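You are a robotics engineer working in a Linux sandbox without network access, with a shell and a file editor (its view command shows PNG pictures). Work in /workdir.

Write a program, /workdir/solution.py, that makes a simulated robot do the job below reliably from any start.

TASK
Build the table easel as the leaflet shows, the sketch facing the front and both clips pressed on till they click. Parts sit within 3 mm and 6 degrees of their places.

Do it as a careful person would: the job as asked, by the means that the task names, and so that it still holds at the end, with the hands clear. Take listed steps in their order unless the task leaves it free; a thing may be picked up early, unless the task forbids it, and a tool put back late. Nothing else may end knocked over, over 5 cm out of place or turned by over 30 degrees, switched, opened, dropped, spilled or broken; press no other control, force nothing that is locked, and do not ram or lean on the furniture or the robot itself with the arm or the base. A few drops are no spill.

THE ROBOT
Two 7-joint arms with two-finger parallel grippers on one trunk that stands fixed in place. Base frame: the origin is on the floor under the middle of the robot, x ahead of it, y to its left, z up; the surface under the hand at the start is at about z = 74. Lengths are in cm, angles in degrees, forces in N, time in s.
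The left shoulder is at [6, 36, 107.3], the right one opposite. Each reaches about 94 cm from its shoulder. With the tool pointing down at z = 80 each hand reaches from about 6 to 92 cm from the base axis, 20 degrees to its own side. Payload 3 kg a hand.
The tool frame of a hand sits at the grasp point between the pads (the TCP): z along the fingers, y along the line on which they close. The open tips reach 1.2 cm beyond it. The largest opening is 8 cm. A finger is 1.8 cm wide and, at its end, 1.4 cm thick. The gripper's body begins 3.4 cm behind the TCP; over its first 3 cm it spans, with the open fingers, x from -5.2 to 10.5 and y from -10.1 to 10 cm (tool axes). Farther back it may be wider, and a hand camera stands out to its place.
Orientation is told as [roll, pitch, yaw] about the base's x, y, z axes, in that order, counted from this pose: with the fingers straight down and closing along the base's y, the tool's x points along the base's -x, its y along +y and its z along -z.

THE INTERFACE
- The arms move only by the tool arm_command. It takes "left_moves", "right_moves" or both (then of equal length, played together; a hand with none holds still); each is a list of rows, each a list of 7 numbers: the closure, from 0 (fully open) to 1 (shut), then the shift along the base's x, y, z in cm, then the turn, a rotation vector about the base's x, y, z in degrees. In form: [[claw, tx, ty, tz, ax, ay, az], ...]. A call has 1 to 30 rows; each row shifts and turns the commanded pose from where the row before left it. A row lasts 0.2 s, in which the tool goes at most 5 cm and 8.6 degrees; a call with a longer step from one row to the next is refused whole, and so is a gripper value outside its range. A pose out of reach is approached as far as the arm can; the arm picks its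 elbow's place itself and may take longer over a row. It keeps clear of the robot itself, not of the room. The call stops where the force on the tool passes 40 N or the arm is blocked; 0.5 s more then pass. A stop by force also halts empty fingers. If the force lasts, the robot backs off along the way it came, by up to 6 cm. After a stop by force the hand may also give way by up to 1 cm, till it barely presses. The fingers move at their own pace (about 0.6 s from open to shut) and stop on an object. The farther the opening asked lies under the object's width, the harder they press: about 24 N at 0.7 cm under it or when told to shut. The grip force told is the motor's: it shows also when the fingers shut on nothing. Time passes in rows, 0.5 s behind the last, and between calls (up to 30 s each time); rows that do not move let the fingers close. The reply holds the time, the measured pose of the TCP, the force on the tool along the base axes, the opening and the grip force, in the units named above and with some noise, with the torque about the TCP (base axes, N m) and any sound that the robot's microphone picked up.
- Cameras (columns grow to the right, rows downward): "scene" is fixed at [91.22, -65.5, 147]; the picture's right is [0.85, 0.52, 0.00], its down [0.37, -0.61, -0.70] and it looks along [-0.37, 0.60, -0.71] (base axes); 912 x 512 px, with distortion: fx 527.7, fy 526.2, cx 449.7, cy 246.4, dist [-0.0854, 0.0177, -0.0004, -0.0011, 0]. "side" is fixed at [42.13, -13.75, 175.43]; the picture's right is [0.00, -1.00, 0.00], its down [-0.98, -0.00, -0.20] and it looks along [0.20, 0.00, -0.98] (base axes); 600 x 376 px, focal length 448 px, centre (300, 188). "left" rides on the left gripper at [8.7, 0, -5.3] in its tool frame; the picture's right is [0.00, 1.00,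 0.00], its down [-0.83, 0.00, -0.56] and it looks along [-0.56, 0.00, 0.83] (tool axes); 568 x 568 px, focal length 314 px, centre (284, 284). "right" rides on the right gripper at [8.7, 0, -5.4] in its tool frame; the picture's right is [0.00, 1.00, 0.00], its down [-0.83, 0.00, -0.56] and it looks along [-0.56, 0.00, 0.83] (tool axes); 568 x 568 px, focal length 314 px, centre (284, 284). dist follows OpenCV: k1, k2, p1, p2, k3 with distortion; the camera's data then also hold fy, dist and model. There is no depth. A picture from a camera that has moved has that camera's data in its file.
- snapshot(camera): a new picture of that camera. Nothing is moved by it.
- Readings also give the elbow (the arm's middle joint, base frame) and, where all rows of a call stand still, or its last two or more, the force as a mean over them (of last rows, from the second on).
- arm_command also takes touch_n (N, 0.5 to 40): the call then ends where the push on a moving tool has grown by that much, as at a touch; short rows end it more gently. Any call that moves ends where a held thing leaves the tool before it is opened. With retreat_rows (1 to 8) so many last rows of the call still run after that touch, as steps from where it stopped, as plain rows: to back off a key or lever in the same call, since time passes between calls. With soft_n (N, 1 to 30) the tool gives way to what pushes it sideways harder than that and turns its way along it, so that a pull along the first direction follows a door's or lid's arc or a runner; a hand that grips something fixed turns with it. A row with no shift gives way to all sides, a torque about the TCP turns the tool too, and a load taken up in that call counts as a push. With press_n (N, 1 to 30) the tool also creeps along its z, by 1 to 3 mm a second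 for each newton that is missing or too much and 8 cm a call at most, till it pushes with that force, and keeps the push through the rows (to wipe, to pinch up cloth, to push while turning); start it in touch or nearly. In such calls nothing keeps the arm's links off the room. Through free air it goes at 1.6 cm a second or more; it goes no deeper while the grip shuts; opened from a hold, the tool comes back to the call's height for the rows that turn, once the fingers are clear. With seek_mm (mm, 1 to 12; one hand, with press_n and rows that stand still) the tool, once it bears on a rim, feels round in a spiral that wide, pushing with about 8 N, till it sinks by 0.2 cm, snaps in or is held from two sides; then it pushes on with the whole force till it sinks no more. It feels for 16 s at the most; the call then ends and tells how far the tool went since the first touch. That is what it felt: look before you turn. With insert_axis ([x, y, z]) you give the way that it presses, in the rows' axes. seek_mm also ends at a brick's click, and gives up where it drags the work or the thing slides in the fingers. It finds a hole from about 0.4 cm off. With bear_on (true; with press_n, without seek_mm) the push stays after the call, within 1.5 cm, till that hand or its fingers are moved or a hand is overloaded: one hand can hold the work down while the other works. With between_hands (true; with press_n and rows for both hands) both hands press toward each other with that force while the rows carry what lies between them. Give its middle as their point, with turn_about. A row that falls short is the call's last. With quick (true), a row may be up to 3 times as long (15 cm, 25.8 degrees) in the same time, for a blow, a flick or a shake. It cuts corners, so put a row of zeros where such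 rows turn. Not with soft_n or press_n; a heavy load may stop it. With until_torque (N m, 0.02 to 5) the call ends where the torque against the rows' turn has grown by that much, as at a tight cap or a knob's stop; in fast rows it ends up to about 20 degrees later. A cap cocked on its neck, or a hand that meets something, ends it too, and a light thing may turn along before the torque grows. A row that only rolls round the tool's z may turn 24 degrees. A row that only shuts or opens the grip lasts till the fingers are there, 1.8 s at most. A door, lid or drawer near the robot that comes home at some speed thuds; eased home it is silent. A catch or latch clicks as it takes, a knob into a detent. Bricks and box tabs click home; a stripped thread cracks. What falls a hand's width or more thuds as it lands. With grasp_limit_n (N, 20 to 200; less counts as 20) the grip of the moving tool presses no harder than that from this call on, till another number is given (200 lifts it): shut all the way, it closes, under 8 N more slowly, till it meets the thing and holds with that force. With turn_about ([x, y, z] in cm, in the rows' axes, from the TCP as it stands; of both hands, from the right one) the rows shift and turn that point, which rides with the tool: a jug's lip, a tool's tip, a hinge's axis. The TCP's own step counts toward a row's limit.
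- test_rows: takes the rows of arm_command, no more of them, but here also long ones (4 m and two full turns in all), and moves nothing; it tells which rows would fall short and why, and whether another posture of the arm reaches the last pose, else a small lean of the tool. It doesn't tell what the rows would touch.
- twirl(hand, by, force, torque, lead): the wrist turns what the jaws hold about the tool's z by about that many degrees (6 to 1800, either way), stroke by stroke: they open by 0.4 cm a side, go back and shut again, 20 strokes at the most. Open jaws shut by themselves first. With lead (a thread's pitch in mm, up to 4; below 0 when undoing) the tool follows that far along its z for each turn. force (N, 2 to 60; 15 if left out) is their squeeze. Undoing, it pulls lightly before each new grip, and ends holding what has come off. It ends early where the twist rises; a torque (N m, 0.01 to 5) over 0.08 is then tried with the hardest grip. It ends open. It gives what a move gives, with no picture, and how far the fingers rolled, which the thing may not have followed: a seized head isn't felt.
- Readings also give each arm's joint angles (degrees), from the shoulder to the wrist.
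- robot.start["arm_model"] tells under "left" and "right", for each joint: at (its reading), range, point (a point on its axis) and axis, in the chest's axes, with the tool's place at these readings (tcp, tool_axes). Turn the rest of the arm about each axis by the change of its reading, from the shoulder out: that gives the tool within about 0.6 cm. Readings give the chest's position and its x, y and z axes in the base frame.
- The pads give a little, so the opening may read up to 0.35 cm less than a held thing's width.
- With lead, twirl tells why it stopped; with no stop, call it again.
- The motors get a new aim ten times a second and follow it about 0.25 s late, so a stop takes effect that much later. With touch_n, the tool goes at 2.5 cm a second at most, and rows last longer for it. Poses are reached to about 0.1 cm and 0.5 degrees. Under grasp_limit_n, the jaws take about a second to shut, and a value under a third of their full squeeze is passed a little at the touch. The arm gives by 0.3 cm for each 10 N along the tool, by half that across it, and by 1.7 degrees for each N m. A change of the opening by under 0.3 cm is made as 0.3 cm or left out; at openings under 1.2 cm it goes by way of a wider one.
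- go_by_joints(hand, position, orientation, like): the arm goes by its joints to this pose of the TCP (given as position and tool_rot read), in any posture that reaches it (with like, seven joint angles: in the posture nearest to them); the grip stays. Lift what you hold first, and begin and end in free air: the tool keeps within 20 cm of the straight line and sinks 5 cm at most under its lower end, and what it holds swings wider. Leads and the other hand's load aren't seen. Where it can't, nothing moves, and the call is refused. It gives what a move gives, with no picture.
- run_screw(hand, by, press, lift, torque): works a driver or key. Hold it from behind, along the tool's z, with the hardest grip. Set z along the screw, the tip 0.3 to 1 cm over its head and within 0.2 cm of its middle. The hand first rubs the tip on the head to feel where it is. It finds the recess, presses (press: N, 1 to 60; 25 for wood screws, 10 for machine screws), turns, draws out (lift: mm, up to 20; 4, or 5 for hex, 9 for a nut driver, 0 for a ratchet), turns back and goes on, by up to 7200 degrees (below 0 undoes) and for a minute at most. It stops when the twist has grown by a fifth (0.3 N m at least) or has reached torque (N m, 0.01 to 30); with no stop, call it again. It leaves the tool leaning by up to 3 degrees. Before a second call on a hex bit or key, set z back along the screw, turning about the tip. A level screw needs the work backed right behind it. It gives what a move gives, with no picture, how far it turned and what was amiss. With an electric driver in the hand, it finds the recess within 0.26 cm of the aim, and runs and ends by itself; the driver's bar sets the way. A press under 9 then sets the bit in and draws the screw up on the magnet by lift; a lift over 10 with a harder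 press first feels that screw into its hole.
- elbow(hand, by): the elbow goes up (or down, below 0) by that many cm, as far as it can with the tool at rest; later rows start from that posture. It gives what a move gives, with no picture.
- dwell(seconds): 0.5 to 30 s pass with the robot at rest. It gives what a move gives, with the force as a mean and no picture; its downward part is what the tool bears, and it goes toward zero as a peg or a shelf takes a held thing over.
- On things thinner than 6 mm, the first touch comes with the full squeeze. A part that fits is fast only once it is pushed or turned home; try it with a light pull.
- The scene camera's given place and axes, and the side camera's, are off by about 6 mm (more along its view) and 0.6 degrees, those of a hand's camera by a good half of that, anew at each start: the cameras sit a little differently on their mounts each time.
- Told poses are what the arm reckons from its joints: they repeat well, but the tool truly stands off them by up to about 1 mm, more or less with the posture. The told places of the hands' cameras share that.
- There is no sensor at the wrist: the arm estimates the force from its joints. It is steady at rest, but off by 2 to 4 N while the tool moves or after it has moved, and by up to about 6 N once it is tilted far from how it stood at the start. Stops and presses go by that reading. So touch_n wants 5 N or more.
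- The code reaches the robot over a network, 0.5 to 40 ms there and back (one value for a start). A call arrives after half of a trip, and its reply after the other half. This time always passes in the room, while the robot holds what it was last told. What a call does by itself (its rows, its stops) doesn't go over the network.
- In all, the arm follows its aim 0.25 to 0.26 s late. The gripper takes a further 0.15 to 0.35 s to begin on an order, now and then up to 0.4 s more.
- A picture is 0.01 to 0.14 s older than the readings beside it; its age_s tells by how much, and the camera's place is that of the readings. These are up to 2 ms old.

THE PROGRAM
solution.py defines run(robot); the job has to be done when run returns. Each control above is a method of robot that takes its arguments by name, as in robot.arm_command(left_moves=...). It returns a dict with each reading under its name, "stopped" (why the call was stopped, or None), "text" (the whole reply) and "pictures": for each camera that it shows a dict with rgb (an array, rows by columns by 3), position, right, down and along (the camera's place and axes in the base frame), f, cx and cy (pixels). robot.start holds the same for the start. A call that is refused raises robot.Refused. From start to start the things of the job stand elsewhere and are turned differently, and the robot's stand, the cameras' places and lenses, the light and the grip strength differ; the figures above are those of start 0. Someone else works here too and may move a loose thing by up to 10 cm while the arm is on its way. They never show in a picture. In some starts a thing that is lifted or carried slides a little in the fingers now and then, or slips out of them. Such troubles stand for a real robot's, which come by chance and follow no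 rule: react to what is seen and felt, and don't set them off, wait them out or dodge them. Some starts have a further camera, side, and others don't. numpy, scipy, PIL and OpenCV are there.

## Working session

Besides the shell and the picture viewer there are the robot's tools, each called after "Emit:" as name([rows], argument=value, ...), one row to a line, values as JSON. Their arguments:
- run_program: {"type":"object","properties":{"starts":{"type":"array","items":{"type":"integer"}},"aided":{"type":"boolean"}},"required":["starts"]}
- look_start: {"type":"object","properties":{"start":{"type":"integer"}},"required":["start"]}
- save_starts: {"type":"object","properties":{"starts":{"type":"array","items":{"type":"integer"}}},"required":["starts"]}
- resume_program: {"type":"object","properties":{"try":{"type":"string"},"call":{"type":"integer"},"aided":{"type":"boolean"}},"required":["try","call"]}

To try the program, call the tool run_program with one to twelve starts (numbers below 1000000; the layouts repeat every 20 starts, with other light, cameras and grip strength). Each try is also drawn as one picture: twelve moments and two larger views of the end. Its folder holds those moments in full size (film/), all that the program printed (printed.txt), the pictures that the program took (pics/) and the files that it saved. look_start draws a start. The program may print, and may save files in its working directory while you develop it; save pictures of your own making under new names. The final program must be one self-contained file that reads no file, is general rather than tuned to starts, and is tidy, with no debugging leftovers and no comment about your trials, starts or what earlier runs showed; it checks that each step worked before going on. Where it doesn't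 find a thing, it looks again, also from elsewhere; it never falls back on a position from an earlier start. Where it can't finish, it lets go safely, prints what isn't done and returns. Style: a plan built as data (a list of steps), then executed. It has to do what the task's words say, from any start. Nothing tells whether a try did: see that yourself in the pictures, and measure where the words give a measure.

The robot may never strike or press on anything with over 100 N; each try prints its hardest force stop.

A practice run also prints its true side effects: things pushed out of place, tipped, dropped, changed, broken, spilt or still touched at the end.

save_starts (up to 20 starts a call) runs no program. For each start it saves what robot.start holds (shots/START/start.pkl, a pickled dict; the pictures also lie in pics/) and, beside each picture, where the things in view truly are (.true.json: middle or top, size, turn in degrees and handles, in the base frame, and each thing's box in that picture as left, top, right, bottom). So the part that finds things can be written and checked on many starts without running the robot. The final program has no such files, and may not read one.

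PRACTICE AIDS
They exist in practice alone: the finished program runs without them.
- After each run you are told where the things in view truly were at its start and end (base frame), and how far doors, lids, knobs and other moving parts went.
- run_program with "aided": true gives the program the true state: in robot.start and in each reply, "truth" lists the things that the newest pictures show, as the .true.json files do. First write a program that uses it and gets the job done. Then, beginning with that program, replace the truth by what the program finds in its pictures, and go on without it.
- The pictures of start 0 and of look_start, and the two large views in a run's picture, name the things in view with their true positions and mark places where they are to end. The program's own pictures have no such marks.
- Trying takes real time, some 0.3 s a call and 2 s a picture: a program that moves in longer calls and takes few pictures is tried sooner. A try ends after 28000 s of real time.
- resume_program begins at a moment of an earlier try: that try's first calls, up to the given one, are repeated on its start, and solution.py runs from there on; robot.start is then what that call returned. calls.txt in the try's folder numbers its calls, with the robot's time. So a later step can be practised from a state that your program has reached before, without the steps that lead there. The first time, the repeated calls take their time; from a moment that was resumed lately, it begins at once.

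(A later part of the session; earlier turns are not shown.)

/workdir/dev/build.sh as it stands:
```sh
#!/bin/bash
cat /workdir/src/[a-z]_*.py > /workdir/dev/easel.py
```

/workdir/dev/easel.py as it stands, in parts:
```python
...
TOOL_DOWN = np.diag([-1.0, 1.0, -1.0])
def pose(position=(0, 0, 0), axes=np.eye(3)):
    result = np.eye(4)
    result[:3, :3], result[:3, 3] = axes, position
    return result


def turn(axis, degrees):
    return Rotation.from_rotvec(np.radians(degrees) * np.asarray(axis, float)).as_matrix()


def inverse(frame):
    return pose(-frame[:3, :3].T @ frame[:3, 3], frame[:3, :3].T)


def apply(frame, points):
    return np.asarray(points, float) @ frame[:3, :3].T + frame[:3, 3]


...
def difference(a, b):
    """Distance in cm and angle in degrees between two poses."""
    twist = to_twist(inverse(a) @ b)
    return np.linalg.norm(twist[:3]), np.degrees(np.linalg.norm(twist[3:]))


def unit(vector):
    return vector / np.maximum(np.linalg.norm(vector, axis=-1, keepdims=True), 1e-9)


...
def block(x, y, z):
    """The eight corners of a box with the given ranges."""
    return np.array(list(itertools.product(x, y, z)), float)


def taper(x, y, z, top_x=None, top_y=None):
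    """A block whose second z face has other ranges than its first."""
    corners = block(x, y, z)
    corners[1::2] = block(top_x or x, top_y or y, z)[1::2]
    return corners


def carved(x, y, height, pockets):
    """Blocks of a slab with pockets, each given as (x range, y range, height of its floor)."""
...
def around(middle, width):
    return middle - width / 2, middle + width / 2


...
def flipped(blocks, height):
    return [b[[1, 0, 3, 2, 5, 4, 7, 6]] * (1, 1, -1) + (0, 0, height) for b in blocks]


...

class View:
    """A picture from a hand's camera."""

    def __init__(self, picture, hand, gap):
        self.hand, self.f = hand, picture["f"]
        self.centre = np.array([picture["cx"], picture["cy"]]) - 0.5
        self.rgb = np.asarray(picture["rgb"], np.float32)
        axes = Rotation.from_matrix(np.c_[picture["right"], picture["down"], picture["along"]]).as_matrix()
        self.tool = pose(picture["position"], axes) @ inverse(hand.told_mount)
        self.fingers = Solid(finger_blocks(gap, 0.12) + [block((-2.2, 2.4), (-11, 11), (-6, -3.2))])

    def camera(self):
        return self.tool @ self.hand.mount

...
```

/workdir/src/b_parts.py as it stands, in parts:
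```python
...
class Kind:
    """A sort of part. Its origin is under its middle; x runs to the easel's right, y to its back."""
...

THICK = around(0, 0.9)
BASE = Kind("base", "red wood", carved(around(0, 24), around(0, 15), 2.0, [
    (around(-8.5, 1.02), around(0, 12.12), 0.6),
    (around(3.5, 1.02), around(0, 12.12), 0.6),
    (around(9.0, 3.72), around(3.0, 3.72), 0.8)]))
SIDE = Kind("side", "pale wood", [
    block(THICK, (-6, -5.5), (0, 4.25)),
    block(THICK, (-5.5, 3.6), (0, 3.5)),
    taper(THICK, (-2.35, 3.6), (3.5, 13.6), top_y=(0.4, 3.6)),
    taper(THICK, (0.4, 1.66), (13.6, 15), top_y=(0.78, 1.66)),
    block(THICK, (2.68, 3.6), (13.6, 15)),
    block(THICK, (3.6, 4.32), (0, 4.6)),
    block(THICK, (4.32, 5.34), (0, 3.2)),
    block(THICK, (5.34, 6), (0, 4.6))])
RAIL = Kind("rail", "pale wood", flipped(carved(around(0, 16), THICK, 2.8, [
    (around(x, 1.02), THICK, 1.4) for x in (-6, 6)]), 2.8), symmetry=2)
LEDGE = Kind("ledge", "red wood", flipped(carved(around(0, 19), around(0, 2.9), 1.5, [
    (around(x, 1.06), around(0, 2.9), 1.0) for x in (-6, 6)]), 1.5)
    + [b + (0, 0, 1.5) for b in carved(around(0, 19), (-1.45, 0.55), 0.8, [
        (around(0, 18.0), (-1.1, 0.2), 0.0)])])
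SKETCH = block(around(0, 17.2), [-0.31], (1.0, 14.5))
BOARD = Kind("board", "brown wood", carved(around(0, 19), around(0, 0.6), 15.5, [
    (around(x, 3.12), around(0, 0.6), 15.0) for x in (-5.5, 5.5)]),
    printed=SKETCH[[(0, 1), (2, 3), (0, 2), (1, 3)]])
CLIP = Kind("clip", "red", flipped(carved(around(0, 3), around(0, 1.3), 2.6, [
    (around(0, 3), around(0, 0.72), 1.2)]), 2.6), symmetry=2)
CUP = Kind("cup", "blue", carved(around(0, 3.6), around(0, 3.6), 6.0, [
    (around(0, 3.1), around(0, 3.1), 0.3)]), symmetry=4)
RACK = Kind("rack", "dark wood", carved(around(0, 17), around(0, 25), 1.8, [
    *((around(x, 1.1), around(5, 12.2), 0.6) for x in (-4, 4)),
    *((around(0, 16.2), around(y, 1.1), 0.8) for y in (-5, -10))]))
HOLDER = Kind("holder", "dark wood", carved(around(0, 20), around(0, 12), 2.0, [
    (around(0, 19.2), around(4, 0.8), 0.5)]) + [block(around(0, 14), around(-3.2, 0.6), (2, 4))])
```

View /workdir/tmp/a.png

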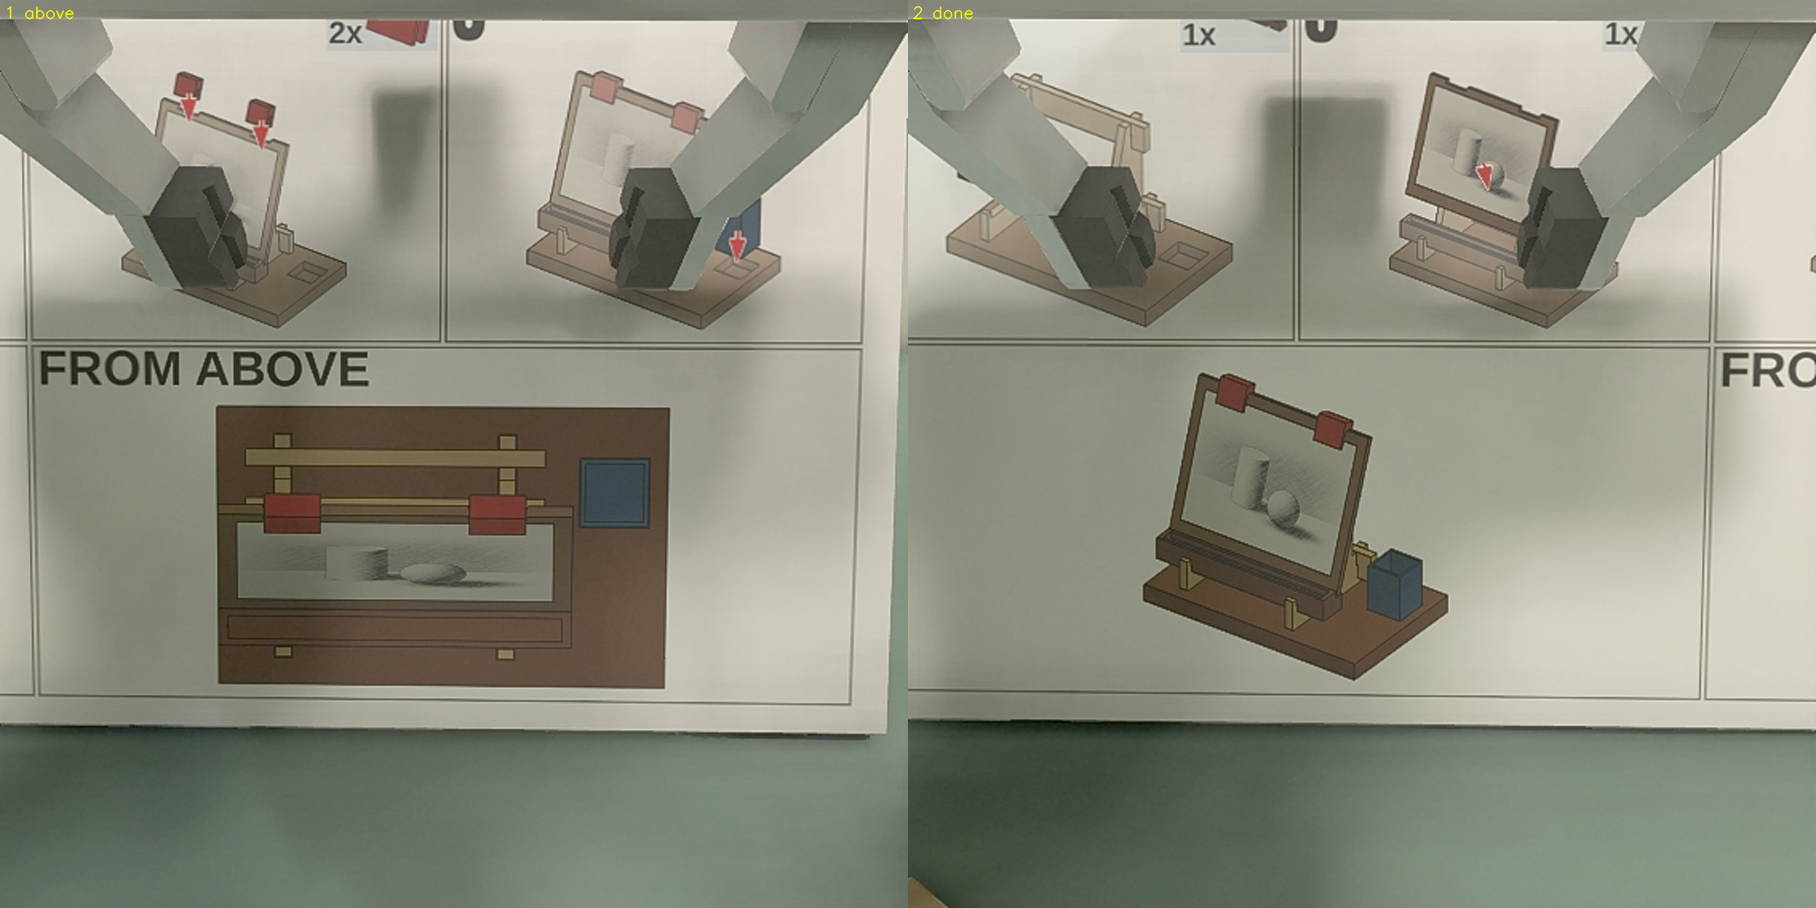

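```bash
cd /workdir; cat > tmp/m.py <<'E'
import cv2,numpy as np
a=cv2.imread('tmp/a.png')
s=70
src=np.float32([(217,406),(669.3,408.3),(664.5,687.7),(218.6,683)]); dst=np.float32([(0,0),(24,0),(24,15),(0,15)])*s+20
b=cv2.warpPerspective(a,cv2.getPerspectiveTransform(src,dst),(24*s+40,15*s+40),flags=cv2.INTER_CUBIC)
g=b.astype(float).sum(2)
from scipy.signal import find_peaks
def prof(x0,x1):
    p=g[:,int((x0+12)*s+20):int((x1+12)*s+20)].mean(1); k,pr=find_peaks(-p,prominence=5); print((x0,x1),[round(7.5-(i-20)/s,2) for i in k])
prof(-11.7,-11.2);prof(-5,-3);prof(-1,1);prof(-8.8,-8.2);prof(3.2,3.8);prof(6.2,6.8);prof(8.5,10)
def profx(y0,y1):
    p=g[int((7.5-y1)*s+20):int((7.5-y0)*s+20)].mean(0); k,pr=find_peaks(-p,prominence=5); print('x',(y0,y1),[round((i-20)/s-12,2) for i in k])
profx(1.7,1.95);profx(-4.8,-4.1);profx(4.6,5);profx(2.9,3.4);profx(-2.5,-2)
E
python3 tmp/m.py
```

```text
(-11.7, -11.2) [np.float64(7.47), np.float64(6.46), np.float64(3.53), np.float64(2.26), np.float64(2.06), np.float64(1.73), np.float64(-2.83), np.float64(-3.39), np.float64(-3.8), np.float64(-4.33), np.float64(-5.03), np.float64(-5.2), np.float64(-5.39), np.float64(-5.99), np.float64(-6.77), np.float64(-7.43)]
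(-5, -3) [np.float64(7.49), np.float64(5.27), np.float64(4.57), np.float64(4.34), np.float64(3.11), np.float64(2.67), np.float64(2.46), np.float64(2.23), np.float64(2.01), np.float64(1.7), np.float64(1.54), np.float64(1.37), np.float64(0.1), np.float64(-0.3), np.float64(-1.13), np.float64(-1.73), np.float64(-2.66), np.float64(-2.9), np.float64(-3.07), np.float64(-3.39), np.float64(-3.76), np.float64(-4.04), np.float64(-5.06), np.float64(-5.23), np.float64(-5.4), np.float64(-7.46)]
(-1, 1) [np.float64(7.49), np.float64(7.14), np.float64(5.26), np.float64(5.04), np.float64(4.33), np.float64(3.96), np.float64(2.69), np.float64(2.44), np.float64(2.24), np.float64(2.04), np.float64(1.71), np.float64(1.47), np.float64(1.31), np.float64(-0.39), np.float64(-0.83), np.float64(-1.96), np.float64(-2.61), np.float64(-2.93), np.float64(-3.16), np.float64(-3.39), np.float64(-3.61), np.float64(-3.79), np.float64(-4.01), np.float64(-5.01), np.float64(-5.36), np.float64(-6.79), np.float64(-7.43)]
(-8.8, -8.2) [np.float64(7.49), np.float64(6.4), np.float64(6.06), np.float64(5.56), np.float64(5.27), np.float64(4.97), np.float64(4.34), np.float64(3.84), np.float64(3.66), np.float64(3.09), np.float64(2.83), np.float64(1.91), np.float64(1.59), np.float64(1.0), np.float64(0.76), np.float64(-0.24), np.float64(-0.57), np.float64(-0.87), np.float64(-1.23), np.float64(-2.64), np.float64(-2.93), np.float64(-3.13), np.float64(-3.39), np.float64(-3.61), np.float64(-3.79), np.float64(-4.31), np.float64(-5.0), np.float64(-5.16), np.float64(-5.41), np.float64(-5.74), np.float64(-6.01), np.float64(-6.41), np.float64(-7.44)]
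(3.2, 3.8) [np.float64(7.46), np.float64(6.54), np.float64(6.06), np.float64(5.71), np.float64(5.27), np.float64(4.63), np.float64(4.33), np.float64(4.04), np.float64(3.64), np.float64(3.44), np.float64(2.8), np.float64(2.6), np.float64(1.59), np.float64(1.03), np.float64(0.74), np.float64(-0.64), np.float64(-0.9), np.float64(-1.23), np.float64(-1.93), np.float64(-2.53), np.float64(-2.91), np.float64(-3.11), np.float64(-3.4), np.float64(-3.59), np.float64(-3.76), np.float64(-4.07), np.float64(-4.81), np.float64(-5.06), np.float64(-5.26), np.float64(-5.43), np.float64(-5.71), np.float64(-6.04), np.float64(-7.49)]
(6.2, 6.8) [np.float64(7.47), np.float64(7.1), np.float64(5.37), np.float64(2.29), np.float64(2.0), np.float64(1.69), np.float64(1.5), np.float64(-2.44), np.float64(-3.4), np.float64(-3.81), np.float64(-4.56), np.float64(-5.03), np.float64(-5.39), np.float64(-5.59), np.float64(-7.46)]
(8.5, 10) [np.float64(7.49), np.float64(7.09), np.float64(4.83), np.float64(4.54), np.float64(4.3), np.float64(1.46), np.float64(1.17), np.float64(0.93), np.float64(-7.44)]
x (1.7, 1.95) [np.float64(-11.99), np.float64(-11.6), np.float64(-11.0), np.float64(-9.51), np.float64(-9.26), np.float64(-8.56), np.float64(-7.54), np.float64(-6.5), np.float64(-6.19), np.float64(-5.6), np.float64(-4.36), np.float64(-1.01), np.float64(-0.5), np.float64(-0.17), np.float64(1.46), np.float64(3.23), np.float64(4.46), np.float64(4.71), np.float64(6.04), np.float64(6.99), np.float64(7.33), np.float64(7.59), np.float64(7.86), np.float64(9.09), np.float64(9.47), np.float64(10.16), np.float64(10.7), np.float64(10.99), np.float64(11.94)]
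x (-4.8, -4.1) [np.float64(-11.94), np.float64(-11.5), np.float64(-11.17), np.float64(-9.09), np.float64(1.09), np.float64(4.33), np.float64(6.46), np.float64(6.66), np.float64(6.97), np.float64(7.2), np.float64(11.9)]
x (4.6, 5) [np.float64(-11.99), np.float64(-11.33), np.float64(-10.53), np.float64(-9.8), np.float64(-3.36), np.float64(-1.24), np.float64(-1.21), np.float64(0.74), np.float64(5.5), np.float64(5.71), np.float64(6.44), np.float64(7.34), np.float64(7.54), np.float64(7.8), np.float64(10.54), np.float64(10.97), np.float64(11.73), np.float64(11.91)]
x (2.9, 3.4) [np.float64(-11.97), np.float64(-11.79), np.float64(-10.19), np.float64(-9.34), np.float64(-9.0), np.float64(-8.79), np.float64(-8.04), np.float64(-7.7), np.float64(-7.36), np.float64(-2.63), np.float64(-1.39), np.float64(0.93), np.float64(2.97), np.float64(3.44), np.float64(3.93), np.float64(4.57), np.float64(7.06), np.float64(7.33), np.float64(7.61), np.float64(9.44), np.float64(10.69), np.float64(10.99), np.float64(11.44), np.float64(11.93)]
x (-2.5, -2) [np.float64(-11.99), np.float64(-11.0), np.float64(-10.79), np.float64(-9.53), np.float64(-1.54), np.float64(0.64), np.float64(1.56), np.float64(6.01), np.float64(6.36), np.float64(6.94), np.float64(7.17), np.float64(8.13), np.float64(11.93)]
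```

```bash
cd /workdir; python3 - <<'E'
s=open('src/b_parts.py').read()
s=s[:s.index('THICK = ')]+'''THICK = around(0, 0.9)
BASE = Kind("base", "red wood", carved(around(0, 24), around(0, 15), 2.0, [
    (around(-8.5, 1.0), around(0, 12.1), 0.8),
    (around(3.5, 1.0), around(0, 12.1), 0.8),
    (around(9.2, 3.7), around(3.0, 3.7), 0.8)]))
SIDE = Kind("side", "pale wood", [
    block(THICK, (-6, -5.5), (0, 4.3)),
    block(THICK, (-5.5, 3.6), (0, 3.6)),
    taper(THICK, (-2.35, 3.6), (3.6, 13.6), top_y=(0.4, 3.6)),
    taper(THICK, (0.4, 1.7), (13.6, 15), top_y=(0.785, 1.7)),
    block(THICK, (2.7, 3.6), (13.6, 15)),
    block(THICK, (3.6, 4.3), (0, 4.6)),
    block(THICK, (4.3, 5.3), (0, 3.2)),
    block(THICK, (5.3, 6), (0, 4.6))])
RAIL = Kind("rail", "pale wood", flipped(carved(around(0, 16), THICK, 2.8, [
    (around(x, 1.02), THICK, 1.4) for x in (-6, 6)]), 2.8), symmetry=2)
LEDGE = Kind("ledge", "red wood", flipped(carved(around(0, 19), around(0, 2.9), 1.6, [
    (around(x, 1.06), around(0, 2.9), 1.0) for x in (-6, 6)]), 1.6)
    + [b + (0, 0, 1.6) for b in carved(around(0, 19), (-1.45, 0.55), 0.7, [
        (around(0, 18.05), (-1.1, 0.2), 0.0)])])
SKETCH = block(around(0, 17.1), [-0.33], (1.05, 14.45))
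BOARD = Kind("board", "brown wood", carved(around(0, 19), around(0, 0.6), 15.5, [
    (around(x, 3.2), around(0, 0.6), 15.0) for x in (-5.5, 5.5)]),
    printed=SKETCH[[(0, 1), (2, 3), (0, 2), (1, 3)]])
CLIP = Kind("clip", "red", flipped(carved(around(0, 3), around(0, 1.3), 2.6, [
    (around(0, 3), around(0, 0.7), 1.2)]), 2.6), symmetry=2)
CUP = Kind("cup", "blue", carved(around(0, 3.6), around(0, 3.6), 6.0, [
    (around(0, 3.1), around(0, 3.1), 0.3)]), symmetry=4)
RACK = Kind("rack", "dark wood", carved(around(0, 17), around(0, 25), 1.8, [
    *((around(x, 1.04), around(5, 12.2), 0.6) for x in (-4, 4)),
    *((around(0, 16.2), around(y, 1.04), 0.8) for y in (-5, -10))]))
HOLDER = Kind("holder", "dark wood", carved(around(0, 20), around(0, 12), 2.0, [
    (around(0, 19.2), around(4, 0.74), 0.5)]) + [block(around(0, 14), around(-3.2, 0.6), (2, 4))])
'''
open('src/b_parts.py','w').write(s)
E
cat > src/f_arm.py <<'E'


# ---------------------------------------------------------------------------- arms

WIDEST = 8.0
EASY_POSTURE = np.array([10.0, 10.0, 0.0, 115.0, 0.0, 55.0, -45.0])


class Trouble(Exception):
    """A step did not go as planned."""


def reading_pose(reading, name):
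    axes = Rotation.from_euler("xyz", reading[name + "_tool_rot"], degrees=True).as_matrix()
    return pose(reading[name + "_position"], axes @ TOOL_DOWN)


def between(a, b, part):
    """The pose that lies this part of the way from a to b."""
    spin = Rotation.from_matrix(b[:3, :3] @ a[:3, :3].T).as_rotvec()
    return pose(a[:3, 3] + part * (b[:3, 3] - a[:3, 3]), Rotation.from_rotvec(part * spin).as_matrix() @ a[:3, :3])


def divided(path, cm, degrees):
    """The path after its first pose, in steps no longer than these."""
    steps = []
    for a, b in zip(path, path[1:]):
        far, angle = difference(a, b)
        count = int(max(far / cm, angle / degrees)) + 1
        steps += [between(a, b, (i + 1) / count) for i in range(count)]
    return steps


class Chain:
    """The joints of one arm. Works on many postures at once."""

    def __init__(self, model, chest):
        self.at = np.array(model["at"])
        self.low, self.high = np.array(model["range"]).T
        self.points = apply(chest, model["point"])
        self.axes = unit(np.array(model["axis"]) @ chest[:3, :3].T)
        self.tool = chest @ pose(model["tcp"], Rotation.from_matrix(np.transpose(model["tool_axes"])).as_matrix())

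    def forward(self, postures):
        """Tool poses, and a point and the axis of every joint."""
        angles = np.radians(postures - self.at)
        frame = np.tile(np.eye(4), (len(angles), 1, 1))
        points, axes = [], []
        for angle, point, axis in zip(angles.T, self.points, self.axes):
            points.append(frame[:, :3, :3] @ point + frame[:, :3, 3])
            axes.append(frame[:, :3, :3] @ axis)
            joint = np.tile(np.eye(4), (len(angles), 1, 1))
            joint[:, :3, :3] = Rotation.from_rotvec(angle[:, None] * axis).as_matrix()
            joint[:, :3, 3] = point - joint[:, :3, :3] @ point
            frame = frame @ joint
        return frame @ self.tool, np.stack(points, 1), np.stack(axes, 1)

    def solve(self, targets, seeds=None, margin=7.0):
        """Postures with the elbow up for these tool poses, and which of them are reached."""
        targets = np.asarray(targets)
        low, high = self.low + margin, self.high - margin
        low[3] = 38.0
        postures = self.guess(targets) if seeds is None else np.array(seeds, float)
        for step in range(40):
            postures = np.clip(postures, low, high)
            tools, points, axes = self.forward(postures)
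            spin = Rotation.from_matrix(targets[:, :3, :3] @ tools[:, :3, :3].transpose(0, 2, 1)).as_rotvec()
            miss = np.c_[targets[:, :3, 3] - tools[:, :3, 3], 25 * spin]
            size = np.linalg.norm(miss, axis=1)
            if size.max() < 0.02 and step > 3:
                break
            slopes = np.concatenate([np.cross(axes, tools[:, None, :3, 3] - points), 25 * axes], axis=2)
            drift = np.radians(EASY_POSTURE - postures) * (0, 0, 0.2, 0, 0, 0, 0) * (step < 25)
            wanted = miss * np.minimum(1, 15 / (size + 1e-9))[:, None] - np.einsum("nj,njk->nk", drift, slopes)
            normal = slopes.transpose(0, 2, 1) @ slopes + 3 * np.eye(6)
            postures = postures + np.degrees(drift + (slopes @ np.linalg.solve(normal, wanted[:, :, None]))[:, :, 0])
        return postures, size < 0.15

    def guess(self, targets):
        """The easy posture, swung toward each target and with the hand rolled to suit it."""
        postures = np.tile(EASY_POSTURE, (len(targets), 1))
        way = targets[:, :3, 3] - 20 * targets[:, :3, 2] - self.points[0]
        postures[:, 0] = np.degrees(np.arctan2(way[:, 1], way[:, 0])) * np.sign(self.axes[0, 2])
        tools, _, axes = self.forward(postures)
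        spin = Rotation.from_matrix(targets[:, :3, :3] @ tools[:, :3, :3].transpose(0, 2, 1)).as_quat()
        roll = 2 * np.degrees(np.arctan2((spin[:, :3] * axes[:, 6]).sum(1), spin[:, 3]))
        postures[:, 6] += (roll + 180) % 360 - 180
        return postures


class Hand:
    """One arm with its gripper and camera."""

    def __init__(self, robot, name, readings):
        self.robot, self.name, self.readings = robot, name, readings
        chest = pose(readings["chest position"], np.transpose(readings["chest axes"]))
        self.chain = Chain(readings["arm_model"][name], chest)
        self.outward = np.sign(self.chain.points[0, 1])
        picture = readings["pictures"][name]
        self.told_mount = inverse(self.tool) @ camera_pose(picture)
        self.mount = self.told_mount.copy()
        self.closure = 1 - self.gap / WIDEST
        self.holding = None

    @property
    def tool(self):
        return reading_pose(self.readings, self.name)

    @property
    def gap(self):
        return self.readings[self.name + "_finger_gap"]

    @property
    def posture(self):
        return np.array(self.readings[self.name + "_joint angles"])

    @property
    def force(self):
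        return np.array(self.readings[self.name + "_wrist_force"])

    def call(self, control, **arguments):
        reply = getattr(self.robot, control)(**arguments)
        self.readings.update(reply)
        return reply

    def rows(self, path):
        rows = []
        for a, b in zip([self.tool] + path, path):
            spin = Rotation.from_matrix(b[:3, :3] @ a[:3, :3].T).as_rotvec(degrees=True)
            rows.append([float(v) for v in (self.closure, *(b[:3, 3] - a[:3, 3]), *spin)])
        return rows

    def move(self, *waypoints, pace=4.5, **options):
        """Goes through these tool poses and gives the reply to the last call."""
        rows = self.rows(divided([self.tool, *waypoints], pace, 8.0))
        for first in range(0, len(rows), 30):
            reply = self.call("arm_command", **{self.name + "_moves": rows[first:first + 30]}, **options)
            if reply["stopped"]:
                break
        return reply

    def stay(self, rows=1, **options):
        return self.call("arm_command", **{self.name + "_moves": [[float(self.closure)] + [0.0] * 6] * rows}, **options)

    def open_to(self, gap):
        self.closure = float(np.clip(1 - gap / WIDEST, 0, 1))
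        return self.stay()

    def look(self):
        return View(self.robot.snapshot(camera=self.name)["pictures"][self.name], self, self.gap)

    def tool_for_camera(self, position, pitch, yaw):
        """The tool pose with the camera at this place; at pitch 34 it looks straight down."""
        axes = turn(Z, yaw) @ turn(Y, pitch) @ TOOL_DOWN
        return pose(np.asarray(position, float) - axes @ self.mount[:3, 3], axes)
E
python3 - <<'E'
s=open('/workdir/src/c_view.py').read()
s=s.replace('''        axes = Rotation.from_matrix(np.c_[picture["right"], picture["down"], picture["along"]]).as_matrix()
        self.tool = pose(picture["position"], axes) @ inverse(hand.told_mount)
''','''        self.tool = camera_pose(picture) @ inverse(hand.told_mount)
''')
s=s.replace('''class View:''','''def camera_pose(picture):
    axes = np.c_[picture["right"], picture["down"], picture["along"]]
    return pose(picture["position"], Rotation.from_matrix(axes).as_matrix())


class View:''')
open('/workdir/src/c_view.py','w').write(s)
E
dev/build.sh
cat > dev/spy.py <<'E'
"""Development only: wraps the robot, logs calls and keeps pictures."""
import pickle, numpy as np, time, cv2
class Spy:
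    def __init__(s,robot,quiet=False):
        s._r=robot; s.start=robot.start; s.Refused=robot.Refused; s.log=[]; s.n=0; s.last=dict(robot.start); s.tag=''; s.quiet=quiet; s.calls=[]
    def __getattr__(s,name):
        f=getattr(s._r,name)
        def g(**k):
            s.n+=1
            o=f(**k)
            if name=='snapshot':
                p=dict(o['pictures'][k['camera']]); p['rgb']=cv2.imencode('.png',np.asarray(p['rgb']))[1]
                a=k['camera']; p.update(arm=a,tag=f'{s.n} {s.tag}',truth=o.get('truth'),gap=s.last.get(a+'_finger_gap'),call=s.n); s.log.append(p)
            else:
                s.last.update(o)
            s.calls.append((s.n,name,k,{a:b for a,b in o.items() if a!='pictures'}))
            return o
        return g
    def save(s):
        pickle.dump(dict(start={k:v for k,v in s.start.items() if k!='pictures'},start_pics={h:{k:v for k,v in s.start['pictures'][h].items() if k!='rgb'} for h in s.start['pictures']},pics=s.log,calls=s.calls),open('spy.pkl','wb'))
E
cat > solution.py <<'E'
import sys; sys.path.insert(0,'/workdir/dev')
from easel import *
from spy import Spy
def run(robot):
    robot=Spy(robot)
    rd=dict(robot.start)
    H=[Hand(robot,n,rd) for n in('left','right')]
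    for h in H: h.move(pose([*h.tool[:2,3],113],h.tool[:3,:3]))
    for h in H: h.move(h.tool_for_camera((40,26*h.outward,119),24,0))
    for (x,y,z),pitch,yaw in [((40,26,119),24,0),((60,24,119),24,0),((56,32,115),12,-85),((54,14,115),15,65)]:
        for h in H:
            T=h.tool_for_camera((x,y*h.outward,z),pitch,yaw*h.outward)
            r=h.move(T); q,ok=h.chain.solve([T])
            print(h.name,np.round(difference(T,h.tool),2),r['stopped'],h.posture,q[0].round(0),ok)
        for h in H: h.look()
    robot.save()
E
```

```text
(no output)
```

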